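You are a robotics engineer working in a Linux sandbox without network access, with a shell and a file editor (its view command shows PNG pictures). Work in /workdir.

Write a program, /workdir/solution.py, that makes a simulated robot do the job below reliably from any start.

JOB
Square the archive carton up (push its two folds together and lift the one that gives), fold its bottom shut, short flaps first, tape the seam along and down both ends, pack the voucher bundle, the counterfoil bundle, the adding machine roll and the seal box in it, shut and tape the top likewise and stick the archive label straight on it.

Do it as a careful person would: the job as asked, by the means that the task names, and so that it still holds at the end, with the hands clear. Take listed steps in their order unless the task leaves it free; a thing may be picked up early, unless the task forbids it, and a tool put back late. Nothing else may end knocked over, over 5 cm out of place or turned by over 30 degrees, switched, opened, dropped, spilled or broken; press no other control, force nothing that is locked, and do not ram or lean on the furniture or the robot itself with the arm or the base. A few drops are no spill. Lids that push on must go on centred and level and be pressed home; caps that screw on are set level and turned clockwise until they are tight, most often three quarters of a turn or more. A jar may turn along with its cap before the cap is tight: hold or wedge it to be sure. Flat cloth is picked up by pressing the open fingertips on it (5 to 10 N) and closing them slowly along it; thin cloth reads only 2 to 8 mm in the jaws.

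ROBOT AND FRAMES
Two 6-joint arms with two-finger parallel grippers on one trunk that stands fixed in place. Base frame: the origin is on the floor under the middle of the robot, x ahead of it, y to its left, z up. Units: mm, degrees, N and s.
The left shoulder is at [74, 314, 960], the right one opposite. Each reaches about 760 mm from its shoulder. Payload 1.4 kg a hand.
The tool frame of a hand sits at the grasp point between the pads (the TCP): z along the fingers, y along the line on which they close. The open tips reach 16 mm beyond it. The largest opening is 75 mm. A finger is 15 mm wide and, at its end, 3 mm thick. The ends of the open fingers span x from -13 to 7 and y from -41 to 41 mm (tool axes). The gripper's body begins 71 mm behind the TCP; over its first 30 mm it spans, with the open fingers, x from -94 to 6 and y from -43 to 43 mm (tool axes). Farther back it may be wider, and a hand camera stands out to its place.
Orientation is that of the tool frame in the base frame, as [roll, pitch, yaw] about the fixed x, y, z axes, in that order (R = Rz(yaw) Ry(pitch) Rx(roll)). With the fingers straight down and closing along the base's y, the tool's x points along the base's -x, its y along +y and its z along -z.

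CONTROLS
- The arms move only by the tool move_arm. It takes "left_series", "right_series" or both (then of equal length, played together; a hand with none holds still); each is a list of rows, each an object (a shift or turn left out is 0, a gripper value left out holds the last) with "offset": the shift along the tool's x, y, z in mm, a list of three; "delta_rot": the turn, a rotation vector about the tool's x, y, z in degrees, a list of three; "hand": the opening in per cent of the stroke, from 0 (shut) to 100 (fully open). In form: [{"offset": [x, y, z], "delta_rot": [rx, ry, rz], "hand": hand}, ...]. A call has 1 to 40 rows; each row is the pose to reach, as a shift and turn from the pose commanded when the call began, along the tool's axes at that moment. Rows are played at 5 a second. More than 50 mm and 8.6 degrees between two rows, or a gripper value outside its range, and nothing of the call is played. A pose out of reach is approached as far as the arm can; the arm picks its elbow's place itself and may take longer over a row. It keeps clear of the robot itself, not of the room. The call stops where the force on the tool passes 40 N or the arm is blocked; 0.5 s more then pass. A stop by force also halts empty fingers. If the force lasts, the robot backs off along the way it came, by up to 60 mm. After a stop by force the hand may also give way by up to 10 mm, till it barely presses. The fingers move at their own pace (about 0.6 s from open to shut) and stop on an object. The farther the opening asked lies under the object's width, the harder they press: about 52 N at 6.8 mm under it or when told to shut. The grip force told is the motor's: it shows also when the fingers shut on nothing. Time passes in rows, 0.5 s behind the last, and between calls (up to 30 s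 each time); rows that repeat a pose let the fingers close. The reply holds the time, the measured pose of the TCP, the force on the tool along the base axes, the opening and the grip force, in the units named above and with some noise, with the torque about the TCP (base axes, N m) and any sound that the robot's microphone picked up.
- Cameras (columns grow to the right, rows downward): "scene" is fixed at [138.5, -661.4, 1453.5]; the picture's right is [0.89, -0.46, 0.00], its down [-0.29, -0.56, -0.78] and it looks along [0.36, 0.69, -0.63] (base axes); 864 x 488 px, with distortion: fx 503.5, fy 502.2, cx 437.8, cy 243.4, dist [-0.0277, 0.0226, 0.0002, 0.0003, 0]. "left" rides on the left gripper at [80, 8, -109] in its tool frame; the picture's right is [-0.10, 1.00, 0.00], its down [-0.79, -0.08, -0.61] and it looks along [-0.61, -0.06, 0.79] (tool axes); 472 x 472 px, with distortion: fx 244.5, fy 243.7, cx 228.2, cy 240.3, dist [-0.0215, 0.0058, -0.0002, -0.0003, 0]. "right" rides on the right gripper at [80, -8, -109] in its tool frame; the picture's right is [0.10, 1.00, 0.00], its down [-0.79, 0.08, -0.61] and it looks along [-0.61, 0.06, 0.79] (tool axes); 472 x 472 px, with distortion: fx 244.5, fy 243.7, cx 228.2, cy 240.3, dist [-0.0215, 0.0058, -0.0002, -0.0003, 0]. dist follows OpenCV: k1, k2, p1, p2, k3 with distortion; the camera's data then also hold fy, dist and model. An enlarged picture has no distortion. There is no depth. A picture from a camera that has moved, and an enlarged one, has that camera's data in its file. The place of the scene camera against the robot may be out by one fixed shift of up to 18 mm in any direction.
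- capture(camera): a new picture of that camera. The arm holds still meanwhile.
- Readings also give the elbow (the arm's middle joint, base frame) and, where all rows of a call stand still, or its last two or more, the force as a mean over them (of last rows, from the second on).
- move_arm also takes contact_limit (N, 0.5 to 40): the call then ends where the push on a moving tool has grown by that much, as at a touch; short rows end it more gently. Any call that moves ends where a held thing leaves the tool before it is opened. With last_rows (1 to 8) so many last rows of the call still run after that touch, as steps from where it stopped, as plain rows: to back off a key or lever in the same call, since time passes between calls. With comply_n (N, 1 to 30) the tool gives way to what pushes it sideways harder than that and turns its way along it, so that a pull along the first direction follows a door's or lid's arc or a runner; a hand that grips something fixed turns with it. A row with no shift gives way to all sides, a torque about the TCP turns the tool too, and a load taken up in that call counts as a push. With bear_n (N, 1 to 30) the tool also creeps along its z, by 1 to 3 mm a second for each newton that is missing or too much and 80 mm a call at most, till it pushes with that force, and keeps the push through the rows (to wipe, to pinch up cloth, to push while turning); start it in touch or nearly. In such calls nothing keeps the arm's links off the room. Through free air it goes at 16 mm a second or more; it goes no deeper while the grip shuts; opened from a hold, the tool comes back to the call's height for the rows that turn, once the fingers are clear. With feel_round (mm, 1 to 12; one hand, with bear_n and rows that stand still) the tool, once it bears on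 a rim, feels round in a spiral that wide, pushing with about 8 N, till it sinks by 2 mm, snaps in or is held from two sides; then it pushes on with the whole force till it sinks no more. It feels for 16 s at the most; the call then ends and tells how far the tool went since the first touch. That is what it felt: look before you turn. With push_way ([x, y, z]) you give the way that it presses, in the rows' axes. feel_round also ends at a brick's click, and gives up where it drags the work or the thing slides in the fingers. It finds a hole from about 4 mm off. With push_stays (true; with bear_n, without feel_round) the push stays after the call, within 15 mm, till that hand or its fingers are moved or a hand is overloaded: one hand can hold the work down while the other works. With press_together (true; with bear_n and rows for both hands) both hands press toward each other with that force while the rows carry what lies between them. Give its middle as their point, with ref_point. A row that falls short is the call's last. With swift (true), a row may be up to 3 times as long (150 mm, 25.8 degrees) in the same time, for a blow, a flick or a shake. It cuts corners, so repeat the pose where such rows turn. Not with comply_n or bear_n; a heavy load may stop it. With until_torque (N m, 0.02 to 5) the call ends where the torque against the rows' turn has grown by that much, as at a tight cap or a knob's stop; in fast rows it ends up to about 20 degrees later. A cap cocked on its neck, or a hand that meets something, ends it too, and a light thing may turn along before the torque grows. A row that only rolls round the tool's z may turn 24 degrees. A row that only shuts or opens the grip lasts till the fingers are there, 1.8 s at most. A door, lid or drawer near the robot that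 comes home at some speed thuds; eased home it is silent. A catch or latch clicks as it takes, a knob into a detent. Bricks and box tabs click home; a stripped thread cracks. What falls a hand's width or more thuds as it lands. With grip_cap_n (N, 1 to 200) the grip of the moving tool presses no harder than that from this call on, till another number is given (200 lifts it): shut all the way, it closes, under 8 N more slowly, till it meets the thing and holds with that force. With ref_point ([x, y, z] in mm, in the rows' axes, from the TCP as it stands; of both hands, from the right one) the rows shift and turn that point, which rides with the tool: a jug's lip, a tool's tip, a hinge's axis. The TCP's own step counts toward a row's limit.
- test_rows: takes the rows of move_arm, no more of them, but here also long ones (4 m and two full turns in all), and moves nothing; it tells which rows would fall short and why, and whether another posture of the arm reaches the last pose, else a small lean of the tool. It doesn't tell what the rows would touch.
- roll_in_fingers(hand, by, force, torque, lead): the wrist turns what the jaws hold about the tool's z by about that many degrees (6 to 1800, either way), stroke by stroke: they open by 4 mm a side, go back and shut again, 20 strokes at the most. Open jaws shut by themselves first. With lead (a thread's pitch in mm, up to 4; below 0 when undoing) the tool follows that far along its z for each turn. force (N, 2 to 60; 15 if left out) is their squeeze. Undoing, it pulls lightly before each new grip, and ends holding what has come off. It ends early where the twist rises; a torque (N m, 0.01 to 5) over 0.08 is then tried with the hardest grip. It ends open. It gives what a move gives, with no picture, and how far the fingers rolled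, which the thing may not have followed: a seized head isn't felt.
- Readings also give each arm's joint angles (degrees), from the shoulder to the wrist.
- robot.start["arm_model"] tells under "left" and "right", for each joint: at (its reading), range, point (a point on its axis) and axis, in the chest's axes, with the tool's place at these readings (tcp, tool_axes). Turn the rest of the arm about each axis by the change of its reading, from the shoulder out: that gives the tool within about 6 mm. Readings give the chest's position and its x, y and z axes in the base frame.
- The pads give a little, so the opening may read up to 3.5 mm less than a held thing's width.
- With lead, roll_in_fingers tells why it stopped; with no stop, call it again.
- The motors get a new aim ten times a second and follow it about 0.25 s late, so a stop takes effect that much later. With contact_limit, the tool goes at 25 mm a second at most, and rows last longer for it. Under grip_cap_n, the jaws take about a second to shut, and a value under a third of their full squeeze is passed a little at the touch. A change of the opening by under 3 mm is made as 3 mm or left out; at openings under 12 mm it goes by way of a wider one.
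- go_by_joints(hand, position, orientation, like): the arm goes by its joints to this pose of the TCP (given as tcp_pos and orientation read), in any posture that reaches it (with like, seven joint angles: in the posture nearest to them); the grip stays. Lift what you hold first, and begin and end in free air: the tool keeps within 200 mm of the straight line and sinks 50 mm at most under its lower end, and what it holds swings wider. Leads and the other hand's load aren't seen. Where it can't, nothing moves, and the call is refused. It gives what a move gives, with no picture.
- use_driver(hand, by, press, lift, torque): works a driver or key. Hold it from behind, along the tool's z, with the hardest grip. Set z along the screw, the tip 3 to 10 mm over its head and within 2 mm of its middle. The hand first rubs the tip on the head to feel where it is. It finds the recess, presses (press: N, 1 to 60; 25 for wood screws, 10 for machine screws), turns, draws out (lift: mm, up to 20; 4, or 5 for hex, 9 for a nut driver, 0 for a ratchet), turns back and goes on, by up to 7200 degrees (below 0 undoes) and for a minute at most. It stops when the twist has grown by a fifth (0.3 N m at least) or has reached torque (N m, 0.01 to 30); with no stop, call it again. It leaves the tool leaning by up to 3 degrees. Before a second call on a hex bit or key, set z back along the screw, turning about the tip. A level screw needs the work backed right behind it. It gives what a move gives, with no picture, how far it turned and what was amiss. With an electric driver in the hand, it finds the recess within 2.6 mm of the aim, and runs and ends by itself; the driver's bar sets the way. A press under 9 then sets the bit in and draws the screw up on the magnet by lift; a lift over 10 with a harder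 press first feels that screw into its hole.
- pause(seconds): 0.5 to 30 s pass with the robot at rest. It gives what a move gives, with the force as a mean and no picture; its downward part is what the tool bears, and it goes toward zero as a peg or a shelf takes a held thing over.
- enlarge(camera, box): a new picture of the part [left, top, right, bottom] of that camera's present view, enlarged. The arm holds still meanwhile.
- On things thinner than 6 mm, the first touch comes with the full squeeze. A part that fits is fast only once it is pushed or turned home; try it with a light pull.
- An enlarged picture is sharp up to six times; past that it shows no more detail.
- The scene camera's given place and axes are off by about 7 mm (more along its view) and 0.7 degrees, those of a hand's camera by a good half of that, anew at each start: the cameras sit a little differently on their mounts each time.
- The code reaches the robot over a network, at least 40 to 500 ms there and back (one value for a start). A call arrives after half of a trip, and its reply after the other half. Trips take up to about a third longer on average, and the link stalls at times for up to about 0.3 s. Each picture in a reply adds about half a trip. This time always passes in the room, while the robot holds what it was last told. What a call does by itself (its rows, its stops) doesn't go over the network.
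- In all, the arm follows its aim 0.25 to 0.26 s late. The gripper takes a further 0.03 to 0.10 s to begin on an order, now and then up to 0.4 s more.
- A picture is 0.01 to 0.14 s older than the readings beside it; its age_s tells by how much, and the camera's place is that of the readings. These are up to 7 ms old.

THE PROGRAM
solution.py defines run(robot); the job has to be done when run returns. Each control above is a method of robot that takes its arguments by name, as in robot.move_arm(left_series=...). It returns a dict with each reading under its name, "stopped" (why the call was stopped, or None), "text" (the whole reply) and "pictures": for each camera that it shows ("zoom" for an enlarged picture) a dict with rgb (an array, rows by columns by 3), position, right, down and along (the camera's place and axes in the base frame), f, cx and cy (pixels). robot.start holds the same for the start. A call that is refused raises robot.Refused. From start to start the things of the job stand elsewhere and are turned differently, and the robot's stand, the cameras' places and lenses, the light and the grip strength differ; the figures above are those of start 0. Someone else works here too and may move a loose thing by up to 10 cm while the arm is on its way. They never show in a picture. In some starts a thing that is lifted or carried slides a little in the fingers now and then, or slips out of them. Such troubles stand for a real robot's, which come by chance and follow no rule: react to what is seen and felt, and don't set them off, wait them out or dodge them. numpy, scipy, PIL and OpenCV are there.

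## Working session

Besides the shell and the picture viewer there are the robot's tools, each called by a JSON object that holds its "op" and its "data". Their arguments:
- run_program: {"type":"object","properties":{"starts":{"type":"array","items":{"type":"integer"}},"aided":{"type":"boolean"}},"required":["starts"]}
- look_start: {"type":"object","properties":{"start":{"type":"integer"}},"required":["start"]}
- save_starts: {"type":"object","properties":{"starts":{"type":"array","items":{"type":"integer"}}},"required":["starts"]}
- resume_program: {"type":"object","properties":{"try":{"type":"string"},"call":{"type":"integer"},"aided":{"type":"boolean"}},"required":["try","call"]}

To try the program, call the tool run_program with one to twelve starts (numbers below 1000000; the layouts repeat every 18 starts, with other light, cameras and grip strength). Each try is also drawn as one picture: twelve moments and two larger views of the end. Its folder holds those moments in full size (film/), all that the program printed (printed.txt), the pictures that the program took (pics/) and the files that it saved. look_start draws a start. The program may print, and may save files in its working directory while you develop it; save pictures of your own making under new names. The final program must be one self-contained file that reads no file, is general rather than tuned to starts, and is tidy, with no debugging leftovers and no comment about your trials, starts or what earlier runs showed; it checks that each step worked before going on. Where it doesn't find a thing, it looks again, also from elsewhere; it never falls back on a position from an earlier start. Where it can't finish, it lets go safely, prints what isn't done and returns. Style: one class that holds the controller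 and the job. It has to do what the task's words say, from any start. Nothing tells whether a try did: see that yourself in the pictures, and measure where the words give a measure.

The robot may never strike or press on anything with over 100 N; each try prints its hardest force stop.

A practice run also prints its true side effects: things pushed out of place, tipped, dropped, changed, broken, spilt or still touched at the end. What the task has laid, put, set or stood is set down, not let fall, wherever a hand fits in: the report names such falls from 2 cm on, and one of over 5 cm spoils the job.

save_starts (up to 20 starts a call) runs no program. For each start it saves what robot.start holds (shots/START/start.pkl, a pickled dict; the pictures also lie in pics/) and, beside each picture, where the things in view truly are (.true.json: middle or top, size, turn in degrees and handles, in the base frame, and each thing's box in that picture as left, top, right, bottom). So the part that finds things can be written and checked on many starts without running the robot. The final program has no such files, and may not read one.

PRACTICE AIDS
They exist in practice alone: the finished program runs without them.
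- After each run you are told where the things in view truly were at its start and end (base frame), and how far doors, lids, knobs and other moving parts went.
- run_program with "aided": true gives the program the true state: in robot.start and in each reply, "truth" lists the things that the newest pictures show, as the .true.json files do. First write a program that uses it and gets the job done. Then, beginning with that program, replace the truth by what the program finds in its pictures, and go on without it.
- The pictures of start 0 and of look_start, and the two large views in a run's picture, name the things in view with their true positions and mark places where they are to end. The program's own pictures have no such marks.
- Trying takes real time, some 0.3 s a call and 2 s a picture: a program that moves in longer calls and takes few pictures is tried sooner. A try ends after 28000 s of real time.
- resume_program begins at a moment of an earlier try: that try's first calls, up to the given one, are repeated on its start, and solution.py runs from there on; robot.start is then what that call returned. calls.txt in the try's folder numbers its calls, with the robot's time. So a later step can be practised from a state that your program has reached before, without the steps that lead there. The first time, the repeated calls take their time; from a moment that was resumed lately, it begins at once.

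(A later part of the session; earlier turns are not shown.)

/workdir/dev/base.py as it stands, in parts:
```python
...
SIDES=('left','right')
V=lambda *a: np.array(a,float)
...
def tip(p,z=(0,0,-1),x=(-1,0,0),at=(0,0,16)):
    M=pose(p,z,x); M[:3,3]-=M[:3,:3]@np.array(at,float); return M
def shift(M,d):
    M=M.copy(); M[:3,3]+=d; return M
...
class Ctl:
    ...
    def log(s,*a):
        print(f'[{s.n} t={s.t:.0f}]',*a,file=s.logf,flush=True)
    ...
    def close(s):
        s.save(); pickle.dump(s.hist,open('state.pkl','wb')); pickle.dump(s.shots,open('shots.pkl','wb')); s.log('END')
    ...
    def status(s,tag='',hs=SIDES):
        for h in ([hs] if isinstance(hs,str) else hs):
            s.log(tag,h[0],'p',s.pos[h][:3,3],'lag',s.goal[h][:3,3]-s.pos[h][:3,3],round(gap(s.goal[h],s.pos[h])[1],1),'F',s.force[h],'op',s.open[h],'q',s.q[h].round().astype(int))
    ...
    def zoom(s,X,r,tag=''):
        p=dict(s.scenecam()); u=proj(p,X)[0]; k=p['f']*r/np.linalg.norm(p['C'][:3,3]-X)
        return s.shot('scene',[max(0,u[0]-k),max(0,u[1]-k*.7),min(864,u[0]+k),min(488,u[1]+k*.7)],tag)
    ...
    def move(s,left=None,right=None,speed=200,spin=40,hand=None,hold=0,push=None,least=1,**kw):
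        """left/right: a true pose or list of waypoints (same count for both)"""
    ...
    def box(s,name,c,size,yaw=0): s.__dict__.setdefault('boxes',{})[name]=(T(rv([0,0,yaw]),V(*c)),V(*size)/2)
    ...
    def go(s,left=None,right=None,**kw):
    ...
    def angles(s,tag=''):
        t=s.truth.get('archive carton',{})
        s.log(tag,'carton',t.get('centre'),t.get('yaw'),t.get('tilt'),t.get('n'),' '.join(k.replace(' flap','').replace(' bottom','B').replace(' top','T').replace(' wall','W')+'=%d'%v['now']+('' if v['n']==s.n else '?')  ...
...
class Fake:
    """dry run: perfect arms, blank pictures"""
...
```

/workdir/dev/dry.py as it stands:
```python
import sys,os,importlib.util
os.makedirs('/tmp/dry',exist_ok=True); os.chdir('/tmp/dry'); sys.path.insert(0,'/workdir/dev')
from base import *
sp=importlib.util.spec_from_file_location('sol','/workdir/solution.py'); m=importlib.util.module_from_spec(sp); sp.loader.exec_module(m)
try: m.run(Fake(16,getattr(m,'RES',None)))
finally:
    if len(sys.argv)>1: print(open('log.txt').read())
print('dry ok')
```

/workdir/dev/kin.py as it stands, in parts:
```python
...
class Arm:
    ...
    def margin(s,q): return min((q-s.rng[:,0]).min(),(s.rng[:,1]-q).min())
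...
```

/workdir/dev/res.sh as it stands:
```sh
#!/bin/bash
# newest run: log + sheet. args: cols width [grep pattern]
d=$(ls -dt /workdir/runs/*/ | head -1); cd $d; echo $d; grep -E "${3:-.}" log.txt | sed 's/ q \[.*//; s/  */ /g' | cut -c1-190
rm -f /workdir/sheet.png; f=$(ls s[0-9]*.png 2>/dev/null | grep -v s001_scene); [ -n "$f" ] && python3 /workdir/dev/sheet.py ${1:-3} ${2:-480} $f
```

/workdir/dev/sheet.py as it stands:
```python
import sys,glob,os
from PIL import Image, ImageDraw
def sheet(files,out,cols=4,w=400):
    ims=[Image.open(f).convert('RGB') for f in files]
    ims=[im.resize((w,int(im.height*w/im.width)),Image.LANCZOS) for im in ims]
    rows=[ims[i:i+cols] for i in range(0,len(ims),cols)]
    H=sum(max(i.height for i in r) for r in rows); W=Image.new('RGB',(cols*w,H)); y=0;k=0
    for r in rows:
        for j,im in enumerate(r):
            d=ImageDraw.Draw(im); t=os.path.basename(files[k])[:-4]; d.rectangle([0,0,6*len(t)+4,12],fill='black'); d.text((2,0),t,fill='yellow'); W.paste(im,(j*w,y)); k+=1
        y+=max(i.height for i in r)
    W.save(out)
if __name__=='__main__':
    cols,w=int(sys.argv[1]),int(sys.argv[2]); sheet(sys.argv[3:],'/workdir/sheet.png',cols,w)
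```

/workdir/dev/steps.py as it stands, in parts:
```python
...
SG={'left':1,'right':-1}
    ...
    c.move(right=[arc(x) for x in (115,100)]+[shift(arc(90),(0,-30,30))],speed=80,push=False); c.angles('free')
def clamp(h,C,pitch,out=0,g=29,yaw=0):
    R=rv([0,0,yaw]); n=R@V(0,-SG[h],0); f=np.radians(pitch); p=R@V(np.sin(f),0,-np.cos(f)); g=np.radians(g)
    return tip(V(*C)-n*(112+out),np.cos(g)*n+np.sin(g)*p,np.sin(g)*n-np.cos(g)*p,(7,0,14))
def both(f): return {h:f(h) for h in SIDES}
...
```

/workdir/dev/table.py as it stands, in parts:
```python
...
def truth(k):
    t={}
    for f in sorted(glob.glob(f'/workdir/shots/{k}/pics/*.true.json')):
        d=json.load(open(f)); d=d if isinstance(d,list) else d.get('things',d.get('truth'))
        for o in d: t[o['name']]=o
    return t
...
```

{"op": "run_program", "data": {"starts": [16], "aided": true}}

```text
start 16: the program ran to its end; ended at 105 s after 48 calls; force stops 5, the hardest at 48 N; side effects: none; picture: runs/060_start16/film.png
truly, at the start (base frame, mm): archive carton middle [480.0, -10.0, 752.0], turned -90.0 degrees; voucher bundle middle [394.0, 282.0, 776.0], turned -99.0 degrees; archive carton inside top [440.0, -10.0, 828.0], turned -90.0 degrees; counterfoil bundle middle [590.0, 251.0, 774.0], turned -99.0 degrees; adding machine roll middle [499.0, 310.0, 781.0], turned -99.0 degrees; seal box middle [485.0, 223.0, 777.0], turned -99.0 degrees; archive label middle [413.0, -400.0, 837.0], turned -90.0 degrees; label feeder middle [439.0, -400.0, 799.0], turned -90.0 degrees; tape board middle [495.0, -470.0, 764.0], turned -90.0 degrees; red tape gun middle [559.0, -472.0, 791.0], turned -90.0 degrees; archive carton right bottom flap middle [400.0, -195.0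, 754.0], turned to -0.0 degrees (shut 90.0, open 0.0); archive carton back bottom flap middle [396.0, -160.0, 761.0], turned to 0.0 degrees (shut 90.0, open 0.0); goods board middle [495.0, 266.0, 764.0], turned -99.0 degrees; archive carton back wall middle [480.0, -160.0, 761.0], turned to 178.0 degrees (shut 90.0, open 0.0)
truly, at the end (base frame, mm): archive carton middle [480.0, -10.0, 752.0], turned -90.0 degrees; voucher bundle middle [436.0, 289.0, 776.0], turned -102.0 degrees; archive carton inside top [440.0, -10.0, 828.0], turned -90.0 degrees; counterfoil bundle middle [590.0, 251.0, 774.0], turned -99.0 degrees; adding machine roll middle [505.0, 310.0, 781.0], turned -102.0 degrees; seal box middle [502.0, 221.0, 777.0], turned -106.0 degrees; archive label middle [413.0, -400.0, 837.0], turned -90.0 degrees; archive carton left bottom flap middle [400.0, 25.0, 758.0], turned to 0.0 degrees (shut 90.0, open 0.0); archive carton front bottom flap middle [396.0, -10.0, 752.0], turned to 0.0 degrees (shut 90.0, open 0.0); archive carton left wall middle [480.0, 25.0, 758.0], turned to 2.0 degrees (shut 90.0, open 0.0); goods board middle [495.0, 266.0, 764.0], turned -99.0 degrees; archive carton left top flap middle [560.0, 25.0, 758.0], turned to 0.0 degrees (shut 90.0, open 0.0); label feeder middle [439.0, -400.0, 799.0], turned -90.0 degrees; archive carton front top flap middle [564.0, -10.0, 752.0], turned to 0.0 degrees (shut 90.0, open 0.0); stationery drawer middle [464.0, -50.0, 637.0], slid to 0.0 (shut 0.0, open 270.0); archive carton back bottom flap middle [396.0, -160.0, 761.0], turned to 0.0 degrees (shut 90.0, open 0.0)
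truly, parts that move: archive carton right bottom flap turns from 90 (shut) to 0 (open) degrees: -0 at the start, -0 to -0 on the way, -0 at the end; archive carton back bottom flap turns from 90 (shut) to 0 (open) degrees: 0 at the start, 0 to 0 on the way, 0 at the end; archive carton back wall turns from 90 (shut) to 0 (open) degrees: 178 at the start, 178 to 178 on the way, 178 at the end; archive carton left bottom flap turns from 90 (shut) to 0 (open) degrees: 0 at the start, 0 to 0 on the way, 0 at the end; archive carton front bottom flap turns from 90 (shut) to 0 (open) degrees: 0 at the start, 0 to 0 on the way, 0 at the end; archive carton left wall turns from 90 (shut) to 0 (open) degrees: 2 at the start, 2 to 2 on the way, 2 at the end; archive carton left top flap turns from 90 (shut) to 0 (open) degrees: 0 at the start, 0 to 0 on the way, 0 at the end; archive carton front top flap turns from 90 (shut) to 0 (open) degrees: 0 at the start, 0 to 0 on the way, 0 at the end
```

```bash
cd /workdir; bash dev/res.sh 3 520
```

```text
/workdir/runs/060_start16/
[3 t=7] (0, 0, 0) [-2.1 -0.1 11.5] -> [-10.8 1.5 10.4] slid [8.5 2.8 0.6]
[7 t=16] (15, 0, 0) [-3.6 1.8 19.9] -> [-12.5 1.1 14.3] slid [4.7 3. 1. ]
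[11 t=24] (29, 0, 0) [-9.6 5. 32.5] -> [-19.2 5.2 30.1] slid [5.4 2.4 2.9]
[14 t=30] move_arm STOP ['stopped in row 3 (left hand): the force on the tool passed its limit at 40 N (the readings are from after the stop); the commanded pose is now the measured one']
[15 t=32] (29, 45, 0) [0. 0. 0.4] -> [-0.2 -0.1 0.2] slid [36.8 -5.8 -1.1]
[19 t=40] (15, 90, 0) [-6.4 1.2 26.9] -> [-17.6 2. 24.5] slid [4.3 3. 1.7]
[22 t=46] move_arm STOP ['stopped in row 3 (left hand): the force on the tool passed its limit at 40 N (the readings are from after the stop); the commanded pose is now the measured one']
[23 t=48] (29, 90, 0) [-0.1 -0.3 -0.5] -> [-0.6 -0.2 0.8] slid [34.2 -3.4 -0.9]
[27 t=55] move_arm STOP ['stopped in row 4 (left hand): the force on the tool passed its limit at 48 N (the readings are from after the stop); the commanded pose is now the measured one']
[27 t=55] (45, 90, 0) [-14.2 9.2 27.7] -> [-0.2 0.4 -0.1] slid [ 4.9 -3.7 7.1]
[29 t=65] NEAR left goods 1
[30 t=67] move_arm STOP ['stopped in row 3 (left hand): the force on the tool passed its limit at 44 N (the readings are from after the stop); the commanded pose is now the measured one']
[30 t=67] NEAR left goods 1
[31 t=69] move_arm STOP ['stopped in row 5 (left hand): the force on the tool passed its limit at 47 N (the readings are from after the stop); the commanded pose is now the measured one']
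[31 t=69] (29, 135, 0) [-1. 1.1 1.8] -> [-2.1 0.9 3.8] slid [-6. -1.6 0.5]
[33 t=73] NEAR left goods 3
[34 t=75] NEAR left goods 3
[35 t=77] (15, 180, 0) [-3. 4.2 20.7] -> [-12.5 3.9 16.9] slid [4.6 3.5 0.8]
[37 t=81] NEAR left goods -23
[38 t=83] NEAR left goods -23
[39 t=85] (29, 180, 0) [-4.4 -3.6 29.5] -> [-5.7 -0.4 14. ] slid [70.2 10.6 -4.4]
[43 t=95] (29, 0, 55) [-7.6 6.7 31.9] -> [-17.9 6.5 30.3] slid [5.9 3.2 3.4]
[47 t=104] (15, 0, 55) [-2. 3. 20.8] -> [-12. 0.5 15.7] slid [5.1 3.6 1.3]
[48 t=105] END
```

```bash
cd /workdir
cat > solution.py <<'E'
import sys
sys.path.insert(0,'/workdir/dev')
from steps import *
RES=('059_start16',122)
def run(robot):
    c=Ctl(robot,RES)
    try:
        C=V(415.9,-23,0); P=C+V(-45,0,875); p0=66
        def st(tag):
            t=c.truth['archive carton']; c.log(tag,t['centre'],t['yaw'],t['tilt'],'|',*[x for h in SIDES for x in (c.pos[h][:3,3]-P,c.force[h])])
        for f in (2,4):
            c.move(**both(lambda h:clamp(h,P,p0,0)),push={'left':(0,-8,-f),'right':(0,8,-f)},least=2); st(f)
        c.move(**both(lambda h:clamp(h,P,p0,0)),push={'left':(0,-8,0.5),'right':(0,8,0.5)},least=2); st(0)
        for up,t in ((20,0),(40,0),(40,0),(40,5),(40,10),(40,15),(50,20),(60,25)):
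            c.move(**both(lambda h:clamp(h,P+V(0,0,up),p0-t)),speed=70,spin=25); st((up,t))
    finally: c.close()
E
python3 dev/dry.py v 2>&1 | grep -E "NEAR|dry|Error"
```

```text
dry ok
```

{"op": "resume_program", "data": {"try": "059_start16", "call": 122, "aided": true}}

```text
start 16: the program ran to its end; ended at 327 s after 11 calls; force stops 0; side effects: archive carton left is still touched; archive carton right bottom is still touched; picture: runs/061_start16/film.png
truly, at the start (base frame, mm): archive carton middle [480.0, -10.0, 752.0], turned -90.0 degrees; voucher bundle middle [394.0, 282.0, 776.0], turned -99.0 degrees; archive carton inside top [440.0, -10.0, 828.0], turned -90.0 degrees; counterfoil bundle middle [590.0, 251.0, 774.0], turned -99.0 degrees; adding machine roll middle [499.0, 310.0, 781.0], turned -99.0 degrees; seal box middle [485.0, 223.0, 777.0], turned -99.0 degrees; archive label middle [413.0, -400.0, 837.0], turned -90.0 degrees; label feeder middle [439.0, -400.0, 799.0], turned -90.0 degrees; tape board middle [495.0, -470.0, 764.0], turned -90.0 degrees; red tape gun middle [559.0, -472.0, 791.0], turned -90.0 degrees; archive carton right bottom flap middle [400.0, -195.0, 754.0], turned to -0.0 degrees (shut 90.0, open 0.0); archive carton back bottom flap middle [396.0, -160.0, 761.0], turned to 0.0 degrees (shut 90.0, open 0.0); goods board middle [495.0, 266.0, 764.0], turned -99.0 degrees; archive carton back wall middle [480.0, -160.0, 761.0], turned to 178.0 degrees (shut 90.0, open 0.0)
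truly, at the end (base frame, mm): archive carton middle [318.0, -21.0, 871.0], turned -88.0 degrees; voucher bundle middle [394.0, 282.0, 776.0], turned -99.0 degrees; archive carton inside top [394.0, -18.0, 911.0], turned -88.0 degrees; counterfoil bundle middle [590.0, 251.0, 774.0], turned -99.0 degrees; adding machine roll middle [499.0, 310.0, 781.0], turned -99.0 degrees; seal box middle [485.0, 223.0, 777.0], turned -99.0 degrees; archive label middle [413.0, -400.0, 837.0], turned -90.0 degrees; archive carton left bottom flap middle [391.0, 53.0, 912.0], turned to 91.2 degrees (shut 90.0, open 0.0); archive carton right bottom flap middle [398.0, -95.0, 913.0], turned to 90.0 degrees (shut 90.0, open 0.0); archive carton left wall middle [391.0, 91.0, 871.0], turned to 87.8 degrees (shut 90.0, open 0.0); archive carton right wall middle [398.0, -133.0, 871.0], turned to 87.8 degrees (shut 90.0, open 0.0); archive carton front bottom flap middle [356.0, -19.0, 917.0], turned to 90.3 degrees (shut 90.0, open 0.0); archive carton back bottom flap middle [433.0, -23.0, 917.0], turned to 90.3 degrees (shut 90.0, open 0.0); archive carton left top flap middle [391.0, 91.0, 792.0], turned to -0.0 degrees (shut 90.0, open 0.0); archive carton right top flap middle [398.0, -133.0, 792.0], turned to -0.0 degrees (shut 90.0, open 0.0); archive carton back wall middle [471.0, -22.0, 871.0], turned to 92.2 degrees (shut 90.0, open 0.0)
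truly, parts that move: archive carton right bottom flap turns from 90 (shut) to 0 (open) degrees: -0 at the start, -0 to 90.5 on the way, 90 at the end; archive carton back bottom flap turns from 90 (shut) to 0 (open) degrees: 0 at the start, 0 to 90.3 on the way, 90.3 at the end; archive carton back wall turns from 90 (shut) to 0 (open) degrees: 178 at the start, 92.1 to 178 on the way, 92.2 at the end; archive carton left bottom flap turns from 90 (shut) to 0 (open) degrees: 91.7 at the start, 91.2 to 91.7 on the way, 91.2 at the end; archive carton left wall turns from 90 (shut) to 0 (open) degrees: 87.9 at the start, 87.8 to 87.9 on the way, 87.8 at the end; archive carton front bottom flap turns from 90 (shut) to 0 (open) degrees: 90.3 at the start, 90.3 to 90.3 on the way, 90.3 at the end; archive carton back top flap turns from 90 (shut) to 0 (open) degrees: -0.4 at the start, -0.4 to 0.7 on the way, 0.7 at the end; archive carton left top flap turns from 90 (shut) to 0 (open) degrees: -0 at the start, -0 to -0 on the way, -0 at the end
```

```bash
cd /workdir; bash dev/res.sh 3 520
```

```text
/workdir/runs/061_start16/
[123 t=316] 2 [342.0, -21.0, 871.0] -88.0 90 | [ -2.4 127.2 -0.1] [0.5 7.4 3.4] [ -0.7 -128.2 0.4] [-0.7 -9.7 4. ]
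[124 t=317] 4 [342.0, -21.0, 871.0] -88.0 90 | [ -2.3 127.1 -0.4] [1.1 8.4 1.5] [ -0.6 -128.4 0.1] [-1.5 -9.1 4.6]
[125 t=318] 0 [342.0, -21.0, 871.0] -88.0 90 | [ -2.5 127.5 0.5] [ 0. 8.2 -2.7] [ -0.7 -128.1 0.7] [-0.5 -9.4 0.1]
[126 t=319] (20, 0) [343.0, -21.0, 890.0] -88.0 90 | [ -1.6 127.5 19.9] [ 0.8 8. -1.8] [ 0.7 -128. 19.7] [ 0.8 -8.3 -1.8]
[127 t=321] (40, 0) [343.0, -21.0, 910.0] -88.0 90 | [ -1.6 127.5 39.8] [ 0.6 8. -1.8] [ 1.1 -128. 38.9] [ 0.3 -7.2 -0.9]
[128 t=322] (40, 0) [343.0, -21.0, 910.0] -88.0 90 | [ -1.6 127.5 39.7] [ 0.1 7.7 -1.2] [ 1.1 -128. 38.9] [ 0.6 -8.3 -0.9]
[129 t=323] (40, 5) [342.0, -21.0, 911.0] -88.0 95 | [ -2.2 127.8 38.9] [ 0.1 8.5 -1. ] [ 0.3 -127.8 39.1] [ 0.7 -9. -1.4]
[130 t=324] (40, 10) [342.0, -20.0, 913.0] -88.0 100 | [ -1.1 127.8 38.2] [-0.7 9.3 -0.1] [ -0.4 -128. 38.9] [ 0.3 -8.4 -0.4]
[131 t=325] (40, 15) [343.0, -20.0, 908.0] -89.0 105 | [ -0.8 128. 37.8] [ 0.4 8.7 -1.3] [ -1.5 -127.7 38.4] [-0.3 -6.6 -1.9]
[132 t=326] (50, 20) [320.0, -20.0, 871.0] -89.0 90 | [ 0.2 128. 50.7] [ 1.1 8.3 -2.1] [ -1.2 -127.8 50.8] [-1.6 -8. 0.1]
[133 t=327] (60, 25) [318.0, -20.0, 871.0] -88.0 90 | [ -3.8 124.8 63.5] [-2.1 3.2 0.6] [ -4.6 -122.7 62.8] [-0.2 -3.6 -0.5]
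[133 t=327] END
```

```bash
cd /workdir; cat > solution.py <<'E'
import sys
sys.path.insert(0,'/workdir/dev')
from steps import *
RES=('061_start16',128)
def run(robot):
    c=Ctl(robot,RES)
    try:
        C=V(415.9,-23,0); P=C+V(-45,0,875); p0=66
        def st(tag):
            t=c.truth['archive carton']; c.log(tag,t['centre'],t['yaw'],t['tilt'],'|',*[x for h in SIDES for x in (c.pos[h][:3,3]-P,c.force[h])])
        for d in ((0,0,80),(50,0,80),(0,0,40),(0,0,0)):
            c.move(**both(lambda h:clamp(h,P+V(*d),p0)),speed=40,spin=25); st(d)
        for p,g in ((45,29),(20,29),(45,18)):
            c.move(**both(lambda h:c.goal[h]),push=False,least=2)
            c.move(**both(lambda h:[shift(c.goal[h],(0,SG[h]*12,0)),clamp(h,P,p,12,g),clamp(h,P,p,1,g)]),speed=60)
            c.move(**both(lambda h:clamp(h,P,p,0,g)),push={'left':(0,-8,0),'right':(0,8,0)},least=3); st((p,g))
            c.move(**both(lambda h:clamp(h,P,p,0,g)),push={'left':(0,-8,-4),'right':(0,8,-4)},least=3); st('down4')
            c.move(**both(lambda h:clamp(h,P,p,0,g)),push={'left':(0,-8,0.5),'right':(0,8,0.5)},least=2)
            c.move(**both(lambda h:clamp(h,P+V(0,0,25),p,0,g)),speed=40); st('lift')
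            c.move(**both(lambda h:clamp(h,P,p,0,g)),speed=40)
    finally: c.close()
E
python3 dev/dry.py v 2>&1 | grep -E "NEAR|dry|Error"
```

```text
[147 t=31] NEAR left goods 5
dry ok
```

{"op": "resume_program", "data": {"try": "061_start16", "call": 128, "aided": true}}

```text
start 16: the program ran to its end; ended at 364 s after 25 calls; force stops 0; side effects: archive carton right is still touched; archive carton left is still touched; picture: runs/062_start16/film.png
truly, at the start (base frame, mm): archive carton middle [480.0, -10.0, 752.0], turned -90.0 degrees; voucher bundle middle [394.0, 282.0, 776.0], turned -99.0 degrees; archive carton inside top [440.0, -10.0, 828.0], turned -90.0 degrees; counterfoil bundle middle [590.0, 251.0, 774.0], turned -99.0 degrees; adding machine roll middle [499.0, 310.0, 781.0], turned -99.0 degrees; seal box middle [485.0, 223.0, 777.0], turned -99.0 degrees; archive label middle [413.0, -400.0, 837.0], turned -90.0 degrees; label feeder middle [439.0, -400.0, 799.0], turned -90.0 degrees; tape board middle [495.0, -470.0, 764.0], turned -90.0 degrees; red tape gun middle [559.0, -472.0, 791.0], turned -90.0 degrees; archive carton right bottom flap middle [400.0, -195.0, 754.0], turned to -0.0 degrees (shut 90.0, open 0.0); archive carton back bottom flap middle [396.0, -160.0, 761.0], turned to 0.0 degrees (shut 90.0, open 0.0); goods board middle [495.0, 266.0, 764.0], turned -99.0 degrees; archive carton back wall middle [480.0, -160.0, 761.0], turned to 178.0 degrees (shut 90.0, open 0.0)
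truly, at the end (base frame, mm): archive carton middle [351.0, -21.0, 874.0], turned -88.0 degrees; voucher bundle middle [394.0, 282.0, 776.0], turned -99.0 degrees; archive carton inside top [428.0, -18.0, 912.0], turned -88.0 degrees; counterfoil bundle middle [590.0, 251.0, 774.0], turned -99.0 degrees; adding machine roll middle [499.0, 310.0, 781.0], turned -99.0 degrees; seal box middle [485.0, 223.0, 777.0], turned -99.0 degrees; archive label middle [413.0, -400.0, 837.0], turned -90.0 degrees; archive carton left wall middle [424.0, 91.0, 872.0], turned to 87.8 degrees (shut 90.0, open 0.0); archive carton right wall middle [432.0, -133.0, 874.0], turned to 87.8 degrees (shut 90.0, open 0.0); archive carton left bottom flap middle [424.0, 53.0, 913.0], turned to 91.5 degrees (shut 90.0, open 0.0); archive carton right bottom flap middle [432.0, -94.0, 915.0], turned to 89.9 degrees (shut 90.0, open 0.0); archive carton left top flap middle [423.0, 90.0, 792.0], turned to -0.0 degrees (shut 90.0, open 0.0); archive carton right top flap middle [431.0, -133.0, 794.0], turned to -0.0 degrees (shut 90.0, open 0.0); archive carton front bottom flap middle [390.0, -19.0, 919.0], turned to 90.2 degrees (shut 90.0, open 0.0); archive carton front top flap middle [350.0, -22.0, 790.0], turned to 0.3 degrees (shut 90.0, open 0.0); archive carton back bottom flap middle [467.0, -22.0, 918.0], turned to 90.2 degrees (shut 90.0, open 0.0)
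truly, parts that move: archive carton right bottom flap turns from 90 (shut) to 0 (open) degrees: -0 at the start, -0 to 90.1 on the way, 89.9 at the end; archive carton back bottom flap turns from 90 (shut) to 0 (open) degrees: 0 at the start, 0 to 90.3 on the way, 90.2 at the end; archive carton back wall turns from 90 (shut) to 0 (open) degrees: 178 at the start, 178 to 178 on the way, 178 at the end; archive carton left wall turns from 90 (shut) to 0 (open) degrees: 87.9 at the start, 87.8 to 87.9 on the way, 87.8 at the end; archive carton right wall turns from 90 (shut) to 0 (open) degrees: 87.9 at the start, 87.8 to 87.9 on the way, 87.8 at the end; archive carton left bottom flap turns from 90 (shut) to 0 (open) degrees: 91.6 at the start, 91.5 to 91.6 on the way, 91.5 at the end; archive carton left top flap turns from 90 (shut) to 0 (open) degrees: -0 at the start, -0 to -0 on the way, -0 at the end; archive carton right top flap turns from 90 (shut) to 0 (open) degrees: -0 at the start, -0 to -0 on the way, -0 at the end
```

```bash
cd /workdir; bash dev/res.sh 3 520
```

```text
/workdir/runs/062_start16/
[129 t=324] (0, 0, 80) [342.0, -20.0, 948.0] -89.0 90 | [ -0.3 127.9 77.5] [-0.2 9.2 -0.7] [ -2.1 -127.6 79.2] [ 0.2 -7.4 -1. ]
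[130 t=326] (50, 0, 80) [392.0, -21.0, 952.0] -89.0 90 | [ 49.4 126.9 79.7] [-0.6 7.8 -1. ] [ 48.7 -128.2 81.1] [-0.1 -7.7 -1. ]
[131 t=329] (0, 0, 40) [344.0, -19.0, 912.0] -89.0 90 | [ 2.1 129.2 39.6] [ 1.2 8. -1.6] [ -1.3 -126.5 43.1] [ 0.3 -7.8 0.8]
[132 t=331] (0, 0, 0) [343.0, -20.0, 872.0] -89.0 90 | [ 0.2 128.1 0.3] [-1. 9.5 1.4] [ -1.4 -127.4 2.1] [-1. -8.9 1.4]
[135 t=336] (45, 29) [346.0, -21.0, 871.0] -87.0 90 | [ -1. 127.7 0.7] [-1.1 7. -1.4] [ -1.8 -127.8 1.4] [-0.5 -7.5 1.1]
[136 t=337] down4 [346.0, -21.0, 871.0] -87.0 90 | [ -5.1 128.3 -12.3] [ 0.3 6.7 -1.4] [ -3. -127.7 -11. ] [ 0. -5.3 0.3]
[138 t=340] lift [346.0, -22.0, 871.0] -87.0 90 | [ -0.5 127.3 26.7] [-0.8 6.8 -0.6] [ -1.7 -127.1 25.7] [ 0.3 -4.8 0.5]
[142 t=347] (20, 29) [348.0, -22.0, 871.0] -87.0 90 | [ -0. 127.2 2.2] [-1.1 7.2 0.1] [ -0.8 -128.3 1.1] [ 0.1 -7.3 -1.3]
[143 t=348] down4 [348.0, -22.0, 871.0] -87.0 90 | [ -3.7 127.5 -11. ] [ 0. 4.9 -0.3] [ -3.2 -128.7 -10.9] [-0.4 -5.6 -0.5]
[145 t=351] lift [351.0, -20.0, 871.0] -88.0 90 | [ 1.2 128.4 24.6] [-0.6 6.9 -1.7] [ -0.8 -127. 25.5] [ 1.5 -7.9 -1.1]
[147 t=354] NEAR left goods 5
[149 t=358] (45, 18) [352.0, -21.0, 872.0] -88.0 90 | [ 0.6 127.4 -1.3] [-1. 7.4 -0.7] [ 2.4 -128.1 0.3] [ 0.3 -7.4 0.8]
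[150 t=359] down4 [352.0, -21.0, 871.0] -88.0 90 | [ 0.6 127.2 -2.3] [-0.5 7.7 3.3] [ 3.1 -128.4 -1.3] [ 1. -8.1 3.1]
[152 t=362] lift [350.0, -21.0, 895.0] -88.0 91 | [ -1.3 127.6 22.2] [-1.1 7.7 -2.6] [ 1.3 -127.9 23.7] [ 0.4 -7.1 -0.3]
[153 t=364] END
```

```bash
cd /workdir; python3 - <<'E'
s=open('dev/steps.py').read()
s=s.replace("def clamp(h,C,pitch,out=0,g=29,yaw=0):","def clamp(h,C,pitch,out=0,g=29,yaw=0,flip=0):")
s=s.replace("    return tip(V(*C)-n*(112+out),np.cos(g)*n+np.sin(g)*p,np.sin(g)*n-np.cos(g)*p,(7,0,14))","    return tip(V(*C)-n*(112+out),np.cos(g)*n+np.sin(g)*p,(np.sin(g)*n-np.cos(g)*p)*(1-2*flip),(-2,0,14) if flip else (7,0,14))")
open('dev/steps.py','w').write(s)
E
cat > solution.py <<'E'
import sys
sys.path.insert(0,'/workdir/dev')
from steps import *
RES=('062_start16',153)
def run(robot):
    c=Ctl(robot,RES)
    try:
        C=V(426,-20,0); P=C+V(-30,0,885); last=0
        def st(tag):
            t=c.truth['archive carton']; c.log(tag,t['centre'],t['yaw'],'|',*[x for h in SIDES for x in (c.pos[h][:3,3]-P,c.force[h])])
        for p,g,f in ((80,38,0),(45,24,0),(5,20,0),(5,13,0),(66,29,1),(45,29,1),(5,29,1),(5,18,1)):
            K=lambda o:both(lambda h:clamp(h,P,p,o,g,0,f))
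            c.move(**both(lambda h:c.goal[h]),push=False,least=2)
            c.move(**both(lambda h:shift(c.goal[h],(0,SG[h]*15,0))))
            if f!=last:
                c.box('carton',C+V(0,0,834),(156,230,168)); c.go(**K(20)); del c.boxes['carton']; last=f
            else: c.move(**K(15))
            c.move(**K(1),speed=60)
            c.move(**K(0),push={'left':(0,-8,0),'right':(0,8,0)},least=3)
            c.move(**K(0),push={'left':(0,-8,-4),'right':(0,8,-4)},least=3); st((p,g,f))
    finally: c.close()
E
python3 dev/dry.py v 2>&1 | grep -E "NEAR|dry|Error"
```

```text
[154 t=1] NEAR left goods 5
  File "/workdir/dev/dry.py", line 5, in <module>
    if worst>2: raise RuntimeError(f'out of reach {h} {worst:.1f} {q.round()}')
RuntimeError: out of reach left 61.2 [  5.  41. 157. -88.  44.  89.]
```

```bash
cd /workdir; sed -i "s/(80,38,0)/(70,38,0)/; s/P=C+V(-30,0,885)/P=C+V(20,0,885)/" solution.py; python3 dev/dry.py v 2>&1 | grep -E "NEAR|dry|Error"
```

```text
[154 t=1] NEAR left goods 5
[173 t=26] NEAR right feeder -7
[174 t=27] NEAR right feeder -2
[175 t=29] NEAR right feeder 4
[176 t=30] NEAR right feeder 4
[177 t=31] NEAR right feeder 4
[178 t=33] NEAR right feeder -7
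dry ok
```

```bash
cd /workdir; sed -i "s/P=C+V(20,0,885)/P=C+V(20,0,892)/" solution.py; python3 dev/dry.py v 2>&1 | grep -E "NEAR|dry|Error"
```

```text
[154 t=1] NEAR left goods 5
[173 t=26] NEAR right feeder 0
[174 t=27] NEAR right feeder 5
[178 t=33] NEAR right feeder 0
dry ok
```

{"op": "resume_program", "data": {"try": "062_start16", "call": 153, "aided": true}}

```text
start 16: the program ran to its end; ended at 441 s after 49 calls; force stops 0; side effects: archive carton right is still touched; archive carton left is still touched; picture: runs/063_start16/film.png
truly, at the start (base frame, mm): archive carton middle [480.0, -10.0, 752.0], turned -90.0 degrees; voucher bundle middle [394.0, 282.0, 776.0], turned -99.0 degrees; archive carton inside top [440.0, -10.0, 828.0], turned -90.0 degrees; counterfoil bundle middle [590.0, 251.0, 774.0], turned -99.0 degrees; adding machine roll middle [499.0, 310.0, 781.0], turned -99.0 degrees; seal box middle [485.0, 223.0, 777.0], turned -99.0 degrees; archive label middle [413.0, -400.0, 837.0], turned -90.0 degrees; label feeder middle [439.0, -400.0, 799.0], turned -90.0 degrees; tape board middle [495.0, -470.0, 764.0], turned -90.0 degrees; red tape gun middle [559.0, -472.0, 791.0], turned -90.0 degrees; archive carton right bottom flap middle [400.0, -195.0, 754.0], turned to -0.0 degrees (shut 90.0, open 0.0); archive carton back bottom flap middle [396.0, -160.0, 761.0], turned to 0.0 degrees (shut 90.0, open 0.0); goods board middle [495.0, 266.0, 764.0], turned -99.0 degrees; archive carton back wall middle [480.0, -160.0, 761.0], turned to 178.0 degrees (shut 90.0, open 0.0)
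truly, at the end (base frame, mm): archive carton middle [357.0, -19.0, 871.0], turned -88.0 degrees; voucher bundle middle [394.0, 282.0, 776.0], turned -99.0 degrees; archive carton inside top [434.0, -16.0, 911.0], turned -88.0 degrees; counterfoil bundle middle [590.0, 251.0, 774.0], turned -99.0 degrees; adding machine roll middle [499.0, 310.0, 781.0], turned -99.0 degrees; seal box middle [485.0, 223.0, 777.0], turned -99.0 degrees; archive label middle [413.0, -400.0, 837.0], turned -90.0 degrees; archive carton left wall middle [430.0, 93.0, 871.0], turned to 87.8 degrees (shut 90.0, open 0.0); archive carton right wall middle [438.0, -131.0, 871.0], turned to 87.8 degrees (shut 90.0, open 0.0); archive carton right bottom flap middle [438.0, -92.0, 913.0], turned to 89.8 degrees (shut 90.0, open 0.0); archive carton left bottom flap middle [430.0, 55.0, 912.0], turned to 91.5 degrees (shut 90.0, open 0.0); archive carton left top flap middle [430.0, 93.0, 792.0], turned to -0.0 degrees (shut 90.0, open 0.0); archive carton right top flap middle [438.0, -131.0, 792.0], turned to -0.0 degrees (shut 90.0, open 0.0); archive carton back bottom flap middle [473.0, -20.0, 917.0], turned to 90.1 degrees (shut 90.0, open 0.0); archive carton front bottom flap middle [395.0, -18.0, 917.0], turned to 90.1 degrees (shut 90.0, open 0.0); archive carton back wall middle [511.0, -19.0, 871.0], turned to 92.2 degrees (shut 90.0, open 0.0)
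truly, parts that move: archive carton right bottom flap turns from 90 (shut) to 0 (open) degrees: -0 at the start, -0 to 90 on the way, 89.8 at the end; archive carton back bottom flap turns from 90 (shut) to 0 (open) degrees: 0 at the start, 0 to 90.3 on the way, 90.1 at the end; archive carton back wall turns from 90 (shut) to 0 (open) degrees: 178 at the start, 92.2 to 178 on the way, 92.2 at the end; archive carton left wall turns from 90 (shut) to 0 (open) degrees: 87.9 at the start, 87.8 to 87.9 on the way, 87.8 at the end; archive carton right wall turns from 90 (shut) to 0 (open) degrees: 87.8 at the start, 87.8 to 87.8 on the way, 87.8 at the end; archive carton left bottom flap turns from 90 (shut) to 0 (open) degrees: 91.6 at the start, 91.5 to 91.6 on the way, 91.5 at the end; archive carton left top flap turns from 90 (shut) to 0 (open) degrees: -0 at the start, -0 to -0 on the way, -0 at the end; archive carton right top flap turns from 90 (shut) to 0 (open) degrees: -0 at the start, -0 to -0 on the way, -0 at the end
```

```bash
cd /workdir; bash dev/res.sh 3 520
```

```text
/workdir/runs/063_start16/
[154 t=365] NEAR left goods 5
[159 t=373] (70, 38, 0) [353.0, -18.0, 871.0] -88.0 | [ -5. 126.4 -0.5] [-0.6 6.8 1.4] [ -3.7 -126.7 1.7] [-0.3 -7.9 5.2]
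[165 t=381] (45, 24, 0) [353.0, -18.0, 871.0] -88.0 | [ 0.4 127. -0.2] [0.2 6.9 4.1] [ 0.3 -128.4 0.7] [-1.4 -6.6 4.4]
[171 t=391] (5, 20, 0) [354.0, -18.0, 871.0] -88.0 | [ -3.4 128.1 -18.2] [-0.8 5. 0.3] [ -4.2 -127.6 -20.9] [ 0. -6.3 -1.3]
[173 t=393] NEAR right feeder 0
[174 t=394] NEAR right feeder 5
[177 t=399] (5, 13, 0) [354.0, -18.0, 871.0] -88.0 | [ -0.3 127.5 -7.4] [-0.8 7.6 3.9] [ -0.6 -127.1 -8.2] [ 1.6 -7.8 2.7]
[178 t=400] NEAR right feeder 0
[184 t=417] (66, 29, 1) [356.0, -17.0, 871.0] -88.0 | [ -5.2 126.5 1.8] [0.3 7.5 4. ] [ -3.9 -126.6 1.5] [-0.3 -8.6 3.2]
[190 t=425] (45, 29, 1) [357.0, -17.0, 871.0] -88.0 | [-17.5 127.8 -19.3] [0.1 6.1 0.5] [ -14.2 -126.5 -15.6] [ 0.2 -6.9 0.2]
[196 t=433] (5, 29, 1) [357.0, -18.0, 871.0] -88.0 | [ -8.8 128. -7.4] [-1.4 5.8 -2. ] [ -6.8 -127.5 -7.3] [-1.7 -7. 0.8]
[202 t=441] (5, 18, 1) [357.0, -19.0, 871.0] -88.0 | [ -7.9 126.8 -11.4] [0.7 6.8 1.2] [ -4.9 -128.9 -11.1] [ 0.2 -7.5 0.1]
[202 t=441] END
```

```bash
cd /workdir
cat >> dev/steps.py <<'E'
def tumble(c,C,X=430):
    P=C+V(-58,0,880); p0=72; Z=lambda t:750+130*np.cos(np.radians(t))+134*np.sin(np.radians(t))
    def K(P,t,o=0):
        p=p0-t; g=min(24,np.degrees(np.arcsin(min(1,.22/np.cos(np.radians(p))))))
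        return dict(left=clamp('left',P,p,o,g,0,1),right=clamp('right',P,64,o,29,0,1))
    c.box('carton',C+V(0,0,834),(156,230,168))
    c.go(**K(P,0,25),hand={'left':62,'right':0}); del c.boxes['carton']
    c.move(**K(P,0,1),speed=60)
    c.move(**K(P,0),push={'left':(0,-10,.5),'right':(0,10,.5)},least=4); c.status('clamped'); c.angles()
    for t,x,up in ((0,P[0],18),(20,P[0]+10,18),(45,X-25,18),(70,X,18),(84,X,12),(84,X,0),(86,X,-3)):
        c.move(**K(V(x,C[1],Z(t)+up),t),speed=70,spin=25); c.status(t); c.angles()
    c.move(**K(V(X,C[1],Z(90)),86),push=False,least=3); c.angles()
    c.move(**K(V(X,C[1],Z(90)+8),80,20)); c.angles()
E
cat > solution.py <<'E'
import sys
sys.path.insert(0,'/workdir/dev')
from steps import *
RES=('059_start16',119)
def run(robot):
    c=Ctl(robot,RES)
    try:
        tumble(c,V(416,-23,0),450)
        c.zoom(V(420,-26,880),260,'rolled')
    finally: c.close()
E
python3 dev/dry.py v 2>&1 | grep -E "NEAR|dry|Error"
```

```text
  File "/workdir/dev/dry.py", line 5, in <module>
    raise RuntimeError(f'unreachable {h} {M[:3,3]} {e:.1f} {q.round()}')
RuntimeError: unreachable left [354.3 127.6 881.2] 114.2 [ 13.  36. 175. -88.  37. -86.]
```

```bash
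cd /workdir; cat > /tmp/t.py <<'E'
import sys; sys.path.insert(0,'/workdir/dev')
from steps import *
c=Ctl(Fake(16),None)
for h in SIDES:
  for y in (-60,-20,60):
    for x in (360,400,450,500):
        out=[]
        for g in (14,24):
            ok=[p for p in range(-30,100,5) if (lambda r:r[1]<1 and c.arm[h].margin(r[0])>2)(c.arm[h].ik(clamp(h,V(x,y,880),p,0,g,0,1),[0,40,90,0,90+(-60 if h=='left' else 60),-90*SG[h]]))]
            out.append((min(ok),max(ok)) if ok else None)
        print(h,y,x,out)
E
cd /tmp; python3 t.py
```

```text
left -60 360 [(-30, 50), (-30, 55)]
left -60 400 [(-30, 60), (-30, 60)]
left -60 450 [(-30, 70), (-30, 70)]
left -60 500 [(-30, 75), (-30, 75)]
left -20 360 [(-30, 55), (-30, 60)]
left -20 400 [(-30, 60), (-30, 65)]
left -20 450 [(-30, 70), (-30, 70)]
left -20 500 [(-30, 80), (-30, 75)]
left 60 360 [(-30, 80), (-30, 70)]
left 60 400 [(-25, 80), (-30, 70)]
left 60 450 [(-20, 80), (-25, 75)]
left 60 500 [(-10, 85), (-15, 80)]
right -60 360 [(-25, 10), (-30, 70)]
right -60 400 [(-20, 55), (-25, 70)]
right -60 450 [(-15, 55), (-20, 70)]
right -60 500 [(-5, 55), (-10, 70)]
right -20 360 [(-30, 55), (-30, 65)]
right -20 400 [(-30, 55), (-30, 70)]
right -20 450 [(-30, 55), (-30, 70)]
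right -20 500 [(-20, 55), (-20, 70)]
right 60 360 [(-30, 55), (-30, 60)]
right 60 400 [(-30, 55), (-30, 65)]
right 60 450 [(-30, 55), (-30, 70)]
right 60 500 [(-30, 60), (-30, 70)]
```

```bash
cd /workdir; sed -i "s/p0=72; Z=/p0=55; Z=/; s/clamp('right',P,64,o,29,0,1)/clamp('right',P,55,o,23,0,1)/" dev/steps.py; python3 dev/dry.py v 2>&1 | grep -E "NEAR|dry|Error"
```

```text
dry ok
```

{"op": "resume_program", "data": {"try": "059_start16", "call": 119, "aided": true}}

```text
start 16: the program ran to its end; ended at 329 s after 13 calls; force stops 0; side effects: none; picture: runs/064_start16/film.png
truly, at the start (base frame, mm): archive carton middle [480.0, -10.0, 752.0], turned -90.0 degrees; voucher bundle middle [394.0, 282.0, 776.0], turned -99.0 degrees; archive carton inside top [440.0, -10.0, 828.0], turned -90.0 degrees; counterfoil bundle middle [590.0, 251.0, 774.0], turned -99.0 degrees; adding machine roll middle [499.0, 310.0, 781.0], turned -99.0 degrees; seal box middle [485.0, 223.0, 777.0], turned -99.0 degrees; archive label middle [413.0, -400.0, 837.0], turned -90.0 degrees; label feeder middle [439.0, -400.0, 799.0], turned -90.0 degrees; tape board middle [495.0, -470.0, 764.0], turned -90.0 degrees; red tape gun middle [559.0, -472.0, 791.0], turned -90.0 degrees; archive carton right bottom flap middle [400.0, -195.0, 754.0], turned to -0.0 degrees (shut 90.0, open 0.0); archive carton back bottom flap middle [396.0, -160.0, 761.0], turned to 0.0 degrees (shut 90.0, open 0.0); goods board middle [495.0, 266.0, 764.0], turned -99.0 degrees; archive carton back wall middle [480.0, -160.0, 761.0], turned to 178.0 degrees (shut 90.0, open 0.0)
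truly, at the end (base frame, mm): archive carton middle [442.0, -20.0, 905.0], turned -91.0 degrees; voucher bundle middle [394.0, 282.0, 776.0], turned -99.0 degrees; counterfoil bundle middle [590.0, 251.0, 774.0], turned -99.0 degrees; adding machine roll middle [499.0, 310.0, 781.0], turned -99.0 degrees; seal box middle [485.0, 223.0, 777.0], turned -99.0 degrees; archive label middle [413.0, -400.0, 837.0], turned -90.0 degrees; archive carton left wall middle [444.0, 89.0, 828.0], turned to 87.8 degrees (shut 90.0, open 0.0); archive carton right wall middle [440.0, -135.0, 829.0], turned to 87.8 degrees (shut 90.0, open 0.0); archive carton left bottom flap middle [485.0, 50.0, 830.0], turned to 90.2 degrees (shut 90.0, open 0.0); archive carton right bottom flap middle [483.0, -97.0, 827.0], turned to 90.0 degrees (shut 90.0, open 0.0); archive carton right top flap middle [361.0, -134.0, 829.0], turned to -0.0 degrees (shut 90.0, open 0.0); archive carton left top flap middle [364.0, 90.0, 828.0], turned to -0.0 degrees (shut 90.0, open 0.0); archive carton front bottom flap middle [487.0, -21.0, 867.0], turned to 90.3 degrees (shut 90.0, open 0.0); archive carton front top flap middle [358.0, -19.0, 905.0], turned to 0.4 degrees (shut 90.0, open 0.0); archive carton back bottom flap middle [487.0, -26.0, 790.0], turned to 90.3 degrees (shut 90.0, open 0.0); archive carton back wall middle [442.0, -26.0, 752.0], turned to 92.2 degrees (shut 90.0, open 0.0)
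truly, parts that move: archive carton right bottom flap turns from 90 (shut) to 0 (open) degrees: -0 at the start, -0 to 90.5 on the way, 90 at the end; archive carton back bottom flap turns from 90 (shut) to 0 (open) degrees: 0 at the start, 0 to 90.3 on the way, 90.3 at the end; archive carton back wall turns from 90 (shut) to 0 (open) degrees: 178 at the start, 92.1 to 178 on the way, 92.2 at the end; archive carton left bottom flap turns from 90 (shut) to 0 (open) degrees: 91.7 at the start, 90.2 to 91.7 on the way, 90.2 at the end; archive carton left wall turns from 90 (shut) to 0 (open) degrees: 87.9 at the start, 87.8 to 87.9 on the way, 87.8 at the end; archive carton front bottom flap turns from 90 (shut) to 0 (open) degrees: 90.3 at the start, 90.3 to 90.3 on the way, 90.3 at the end; archive carton back top flap turns from 90 (shut) to 0 (open) degrees: -0.4 at the start, -0.4 to 4.7 on the way, 1.2 at the end; archive carton left top flap turns from 90 (shut) to 0 (open) degrees: -0 at the start, -0 to -0 on the way, -0 at the end
```

```bash
cd /workdir; bash dev/res.sh 3 520
```

```text
/workdir/runs/064_start16/
[122 t=315] clamped l p [360.2 104.1 886.3] lag [-5.1 -1.4 -4.3] 1.6 F [ 1.7 11. -2.3] op 46.9
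[122 t=315] clamped r p [ 354.6 -148.1 883. ] lag [ 0.4 -0.6 -0.9] 0.3 F [ 0. -10.5 -0.4] op 0.0
[122 t=315] carton [345.0, -18.0, 874.0] -90.0 90 122 backB=90 backT=0 backW=92 frontB=90 frontT=0 leftB=91 leftT=0 leftW=87 rightB=90 rightT=0? rightW=87
[123 t=316] 0 l p [357.7 105.5 900.8] lag [-2.5 -2.8 -0.8] 1.3 F [ 0.9 10.6 -0.6] op 46.6
[123 t=316] 0 r p [ 350.6 -147.2 895.4] lag [ 4.4 -1.4 4.7] 1.4 F [ -1.4 -10.8 -2.3] op 0.0
[123 t=316] carton [342.0, -17.0, 887.0] -90.0 91 123 backB=90 backT=0 backW=92 frontB=90 frontT=0 leftB=91 leftT=0 leftW=87 rightB=90 rightT=0? rightW=87
[124 t=318] 20 l p [371.2 106.1 934.1] lag [-4.2 -3.1 3.4] 2.0 F [-2.1 9.3 -1.4] op 46.6
[124 t=318] 20 r p [ 363.2 -147.6 936. ] lag [ 1.8 -1. 2. ] 1.0 F [-0.6 -9.2 -1. ] op 0.0
[124 t=318] carton [352.0, -17.0, 927.0] -91.0 111 124 backB=90 backT=0 backW=92 frontB=90 frontT=0 leftB=91 leftT=0 leftW=87 rightB=90 rightT=0? rightW=87
[125 t=320] 45 l p [427.1 105.2 949.5] lag [-2.3 -2.1 6.3] 1.7 F [-2.6 9.1 -2.2] op 46.6
[125 t=320] 45 r p [ 421.9 -147.3 960.7] lag [ 0.2 -1.3 -3.9] 0.7 F [ -1.2 -10.5 0.1] op 0.0
[125 t=320] carton [408.0, -18.0, 955.0] -91.0 135 125 backB=90 backT=0 backW=92 frontB=90 frontT=0 leftB=91 leftT=0 leftW=87 rightB=90 rightT=0? rightW=87
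[126 t=322] 70 l p [449.7 103.9 935.8] lag [ 0.6 -0.8 3.7] 1.3 F [-3.7 9.1 -0.9] op 46.6
[126 t=322] 70 r p [ 448.4 -148.9 944.6] lag [-1.4 0.2 -4.1] 0.7 F [ 0.3 -10.6 0.5] op 0.0
[126 t=322] carton [433.0, -19.0, 945.0] -91.0 160 126 backB=90 backT=0 backW=92 frontB=90 frontT=0 leftB=90 leftT=0 leftW=87 rightB=90 rightT=0? rightW=87
[127 t=323] 84 l p [449.4 103.4 907.5] lag [ 1.4 -0.4 2.7] 1.1 F [-2.4 8.7 -0.6] op 46.6
[127 t=323] 84 r p [ 450.8 -149. 915.6] lag [-3.8 0.3 -4.6] 1.0 F [-0.4 -8.8 1.4] op 0.0
[127 t=323] carton [437.0, -20.0, 919.0] -91.0 174 127 backB=90 backT=0 backW=92 frontB=90 frontT=0 leftB=90 leftT=0 leftW=87 rightB=90 rightT=0? rightW=87
[128 t=324] 84 l p [450.4 103.7 899.4] lag [ 0.4 -0.6 -1.1] 1.1 F [-2.4 8.8 0. ] op 46.6
[128 t=324] 84 r p [ 451.2 -149.1 905.4] lag [-4.2 0.5 -6.5] 1.5 F [ 0.3 -9.9 1.3] op 0.0
[128 t=324] carton [437.0, -20.0, 911.0] -91.0 174 128 backB=90 backT=4 backW=92 frontB=90 frontT=0 leftB=90 leftT=0 leftW=87 rightB=90 rightT=0? rightW=87
[129 t=325] 86 l p [451.8 103.9 895.8] lag [-1. -0.9 -4.6] 0.3 F [-2.2 8.3 -0.4] op 46.9
[129 t=325] 86 r p [ 453.4 -148.8 902. ] lag [ -6.4 0.2 -10.1] 2.6 F [ -0.3 -10.1 1. ] op 0.0
[129 t=325] carton [440.0, -19.0, 908.0] -91.0 176 129 backB=90 backT=3 backW=92 frontB=90 frontT=0 leftB=90 leftT=0 leftW=87 rightB=90 rightT=0? rightW=87
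[130 t=327] carton [442.0, -20.0, 905.0] -91.0 180 130 backB=90 backT=1 backW=92 frontB=90 frontT=0 leftB=90 leftT=0 leftW=87 rightB=90 rightT=0? rightW=87
[131 t=328] carton [442.0, -20.0, 905.0] -91.0 180 131 backB=90 backT=1 backW=92 frontB=90 frontT=0 leftB=90 leftT=0 leftW=87 rightB=90 rightT=0? rightW=87
[132 t=328] END
```

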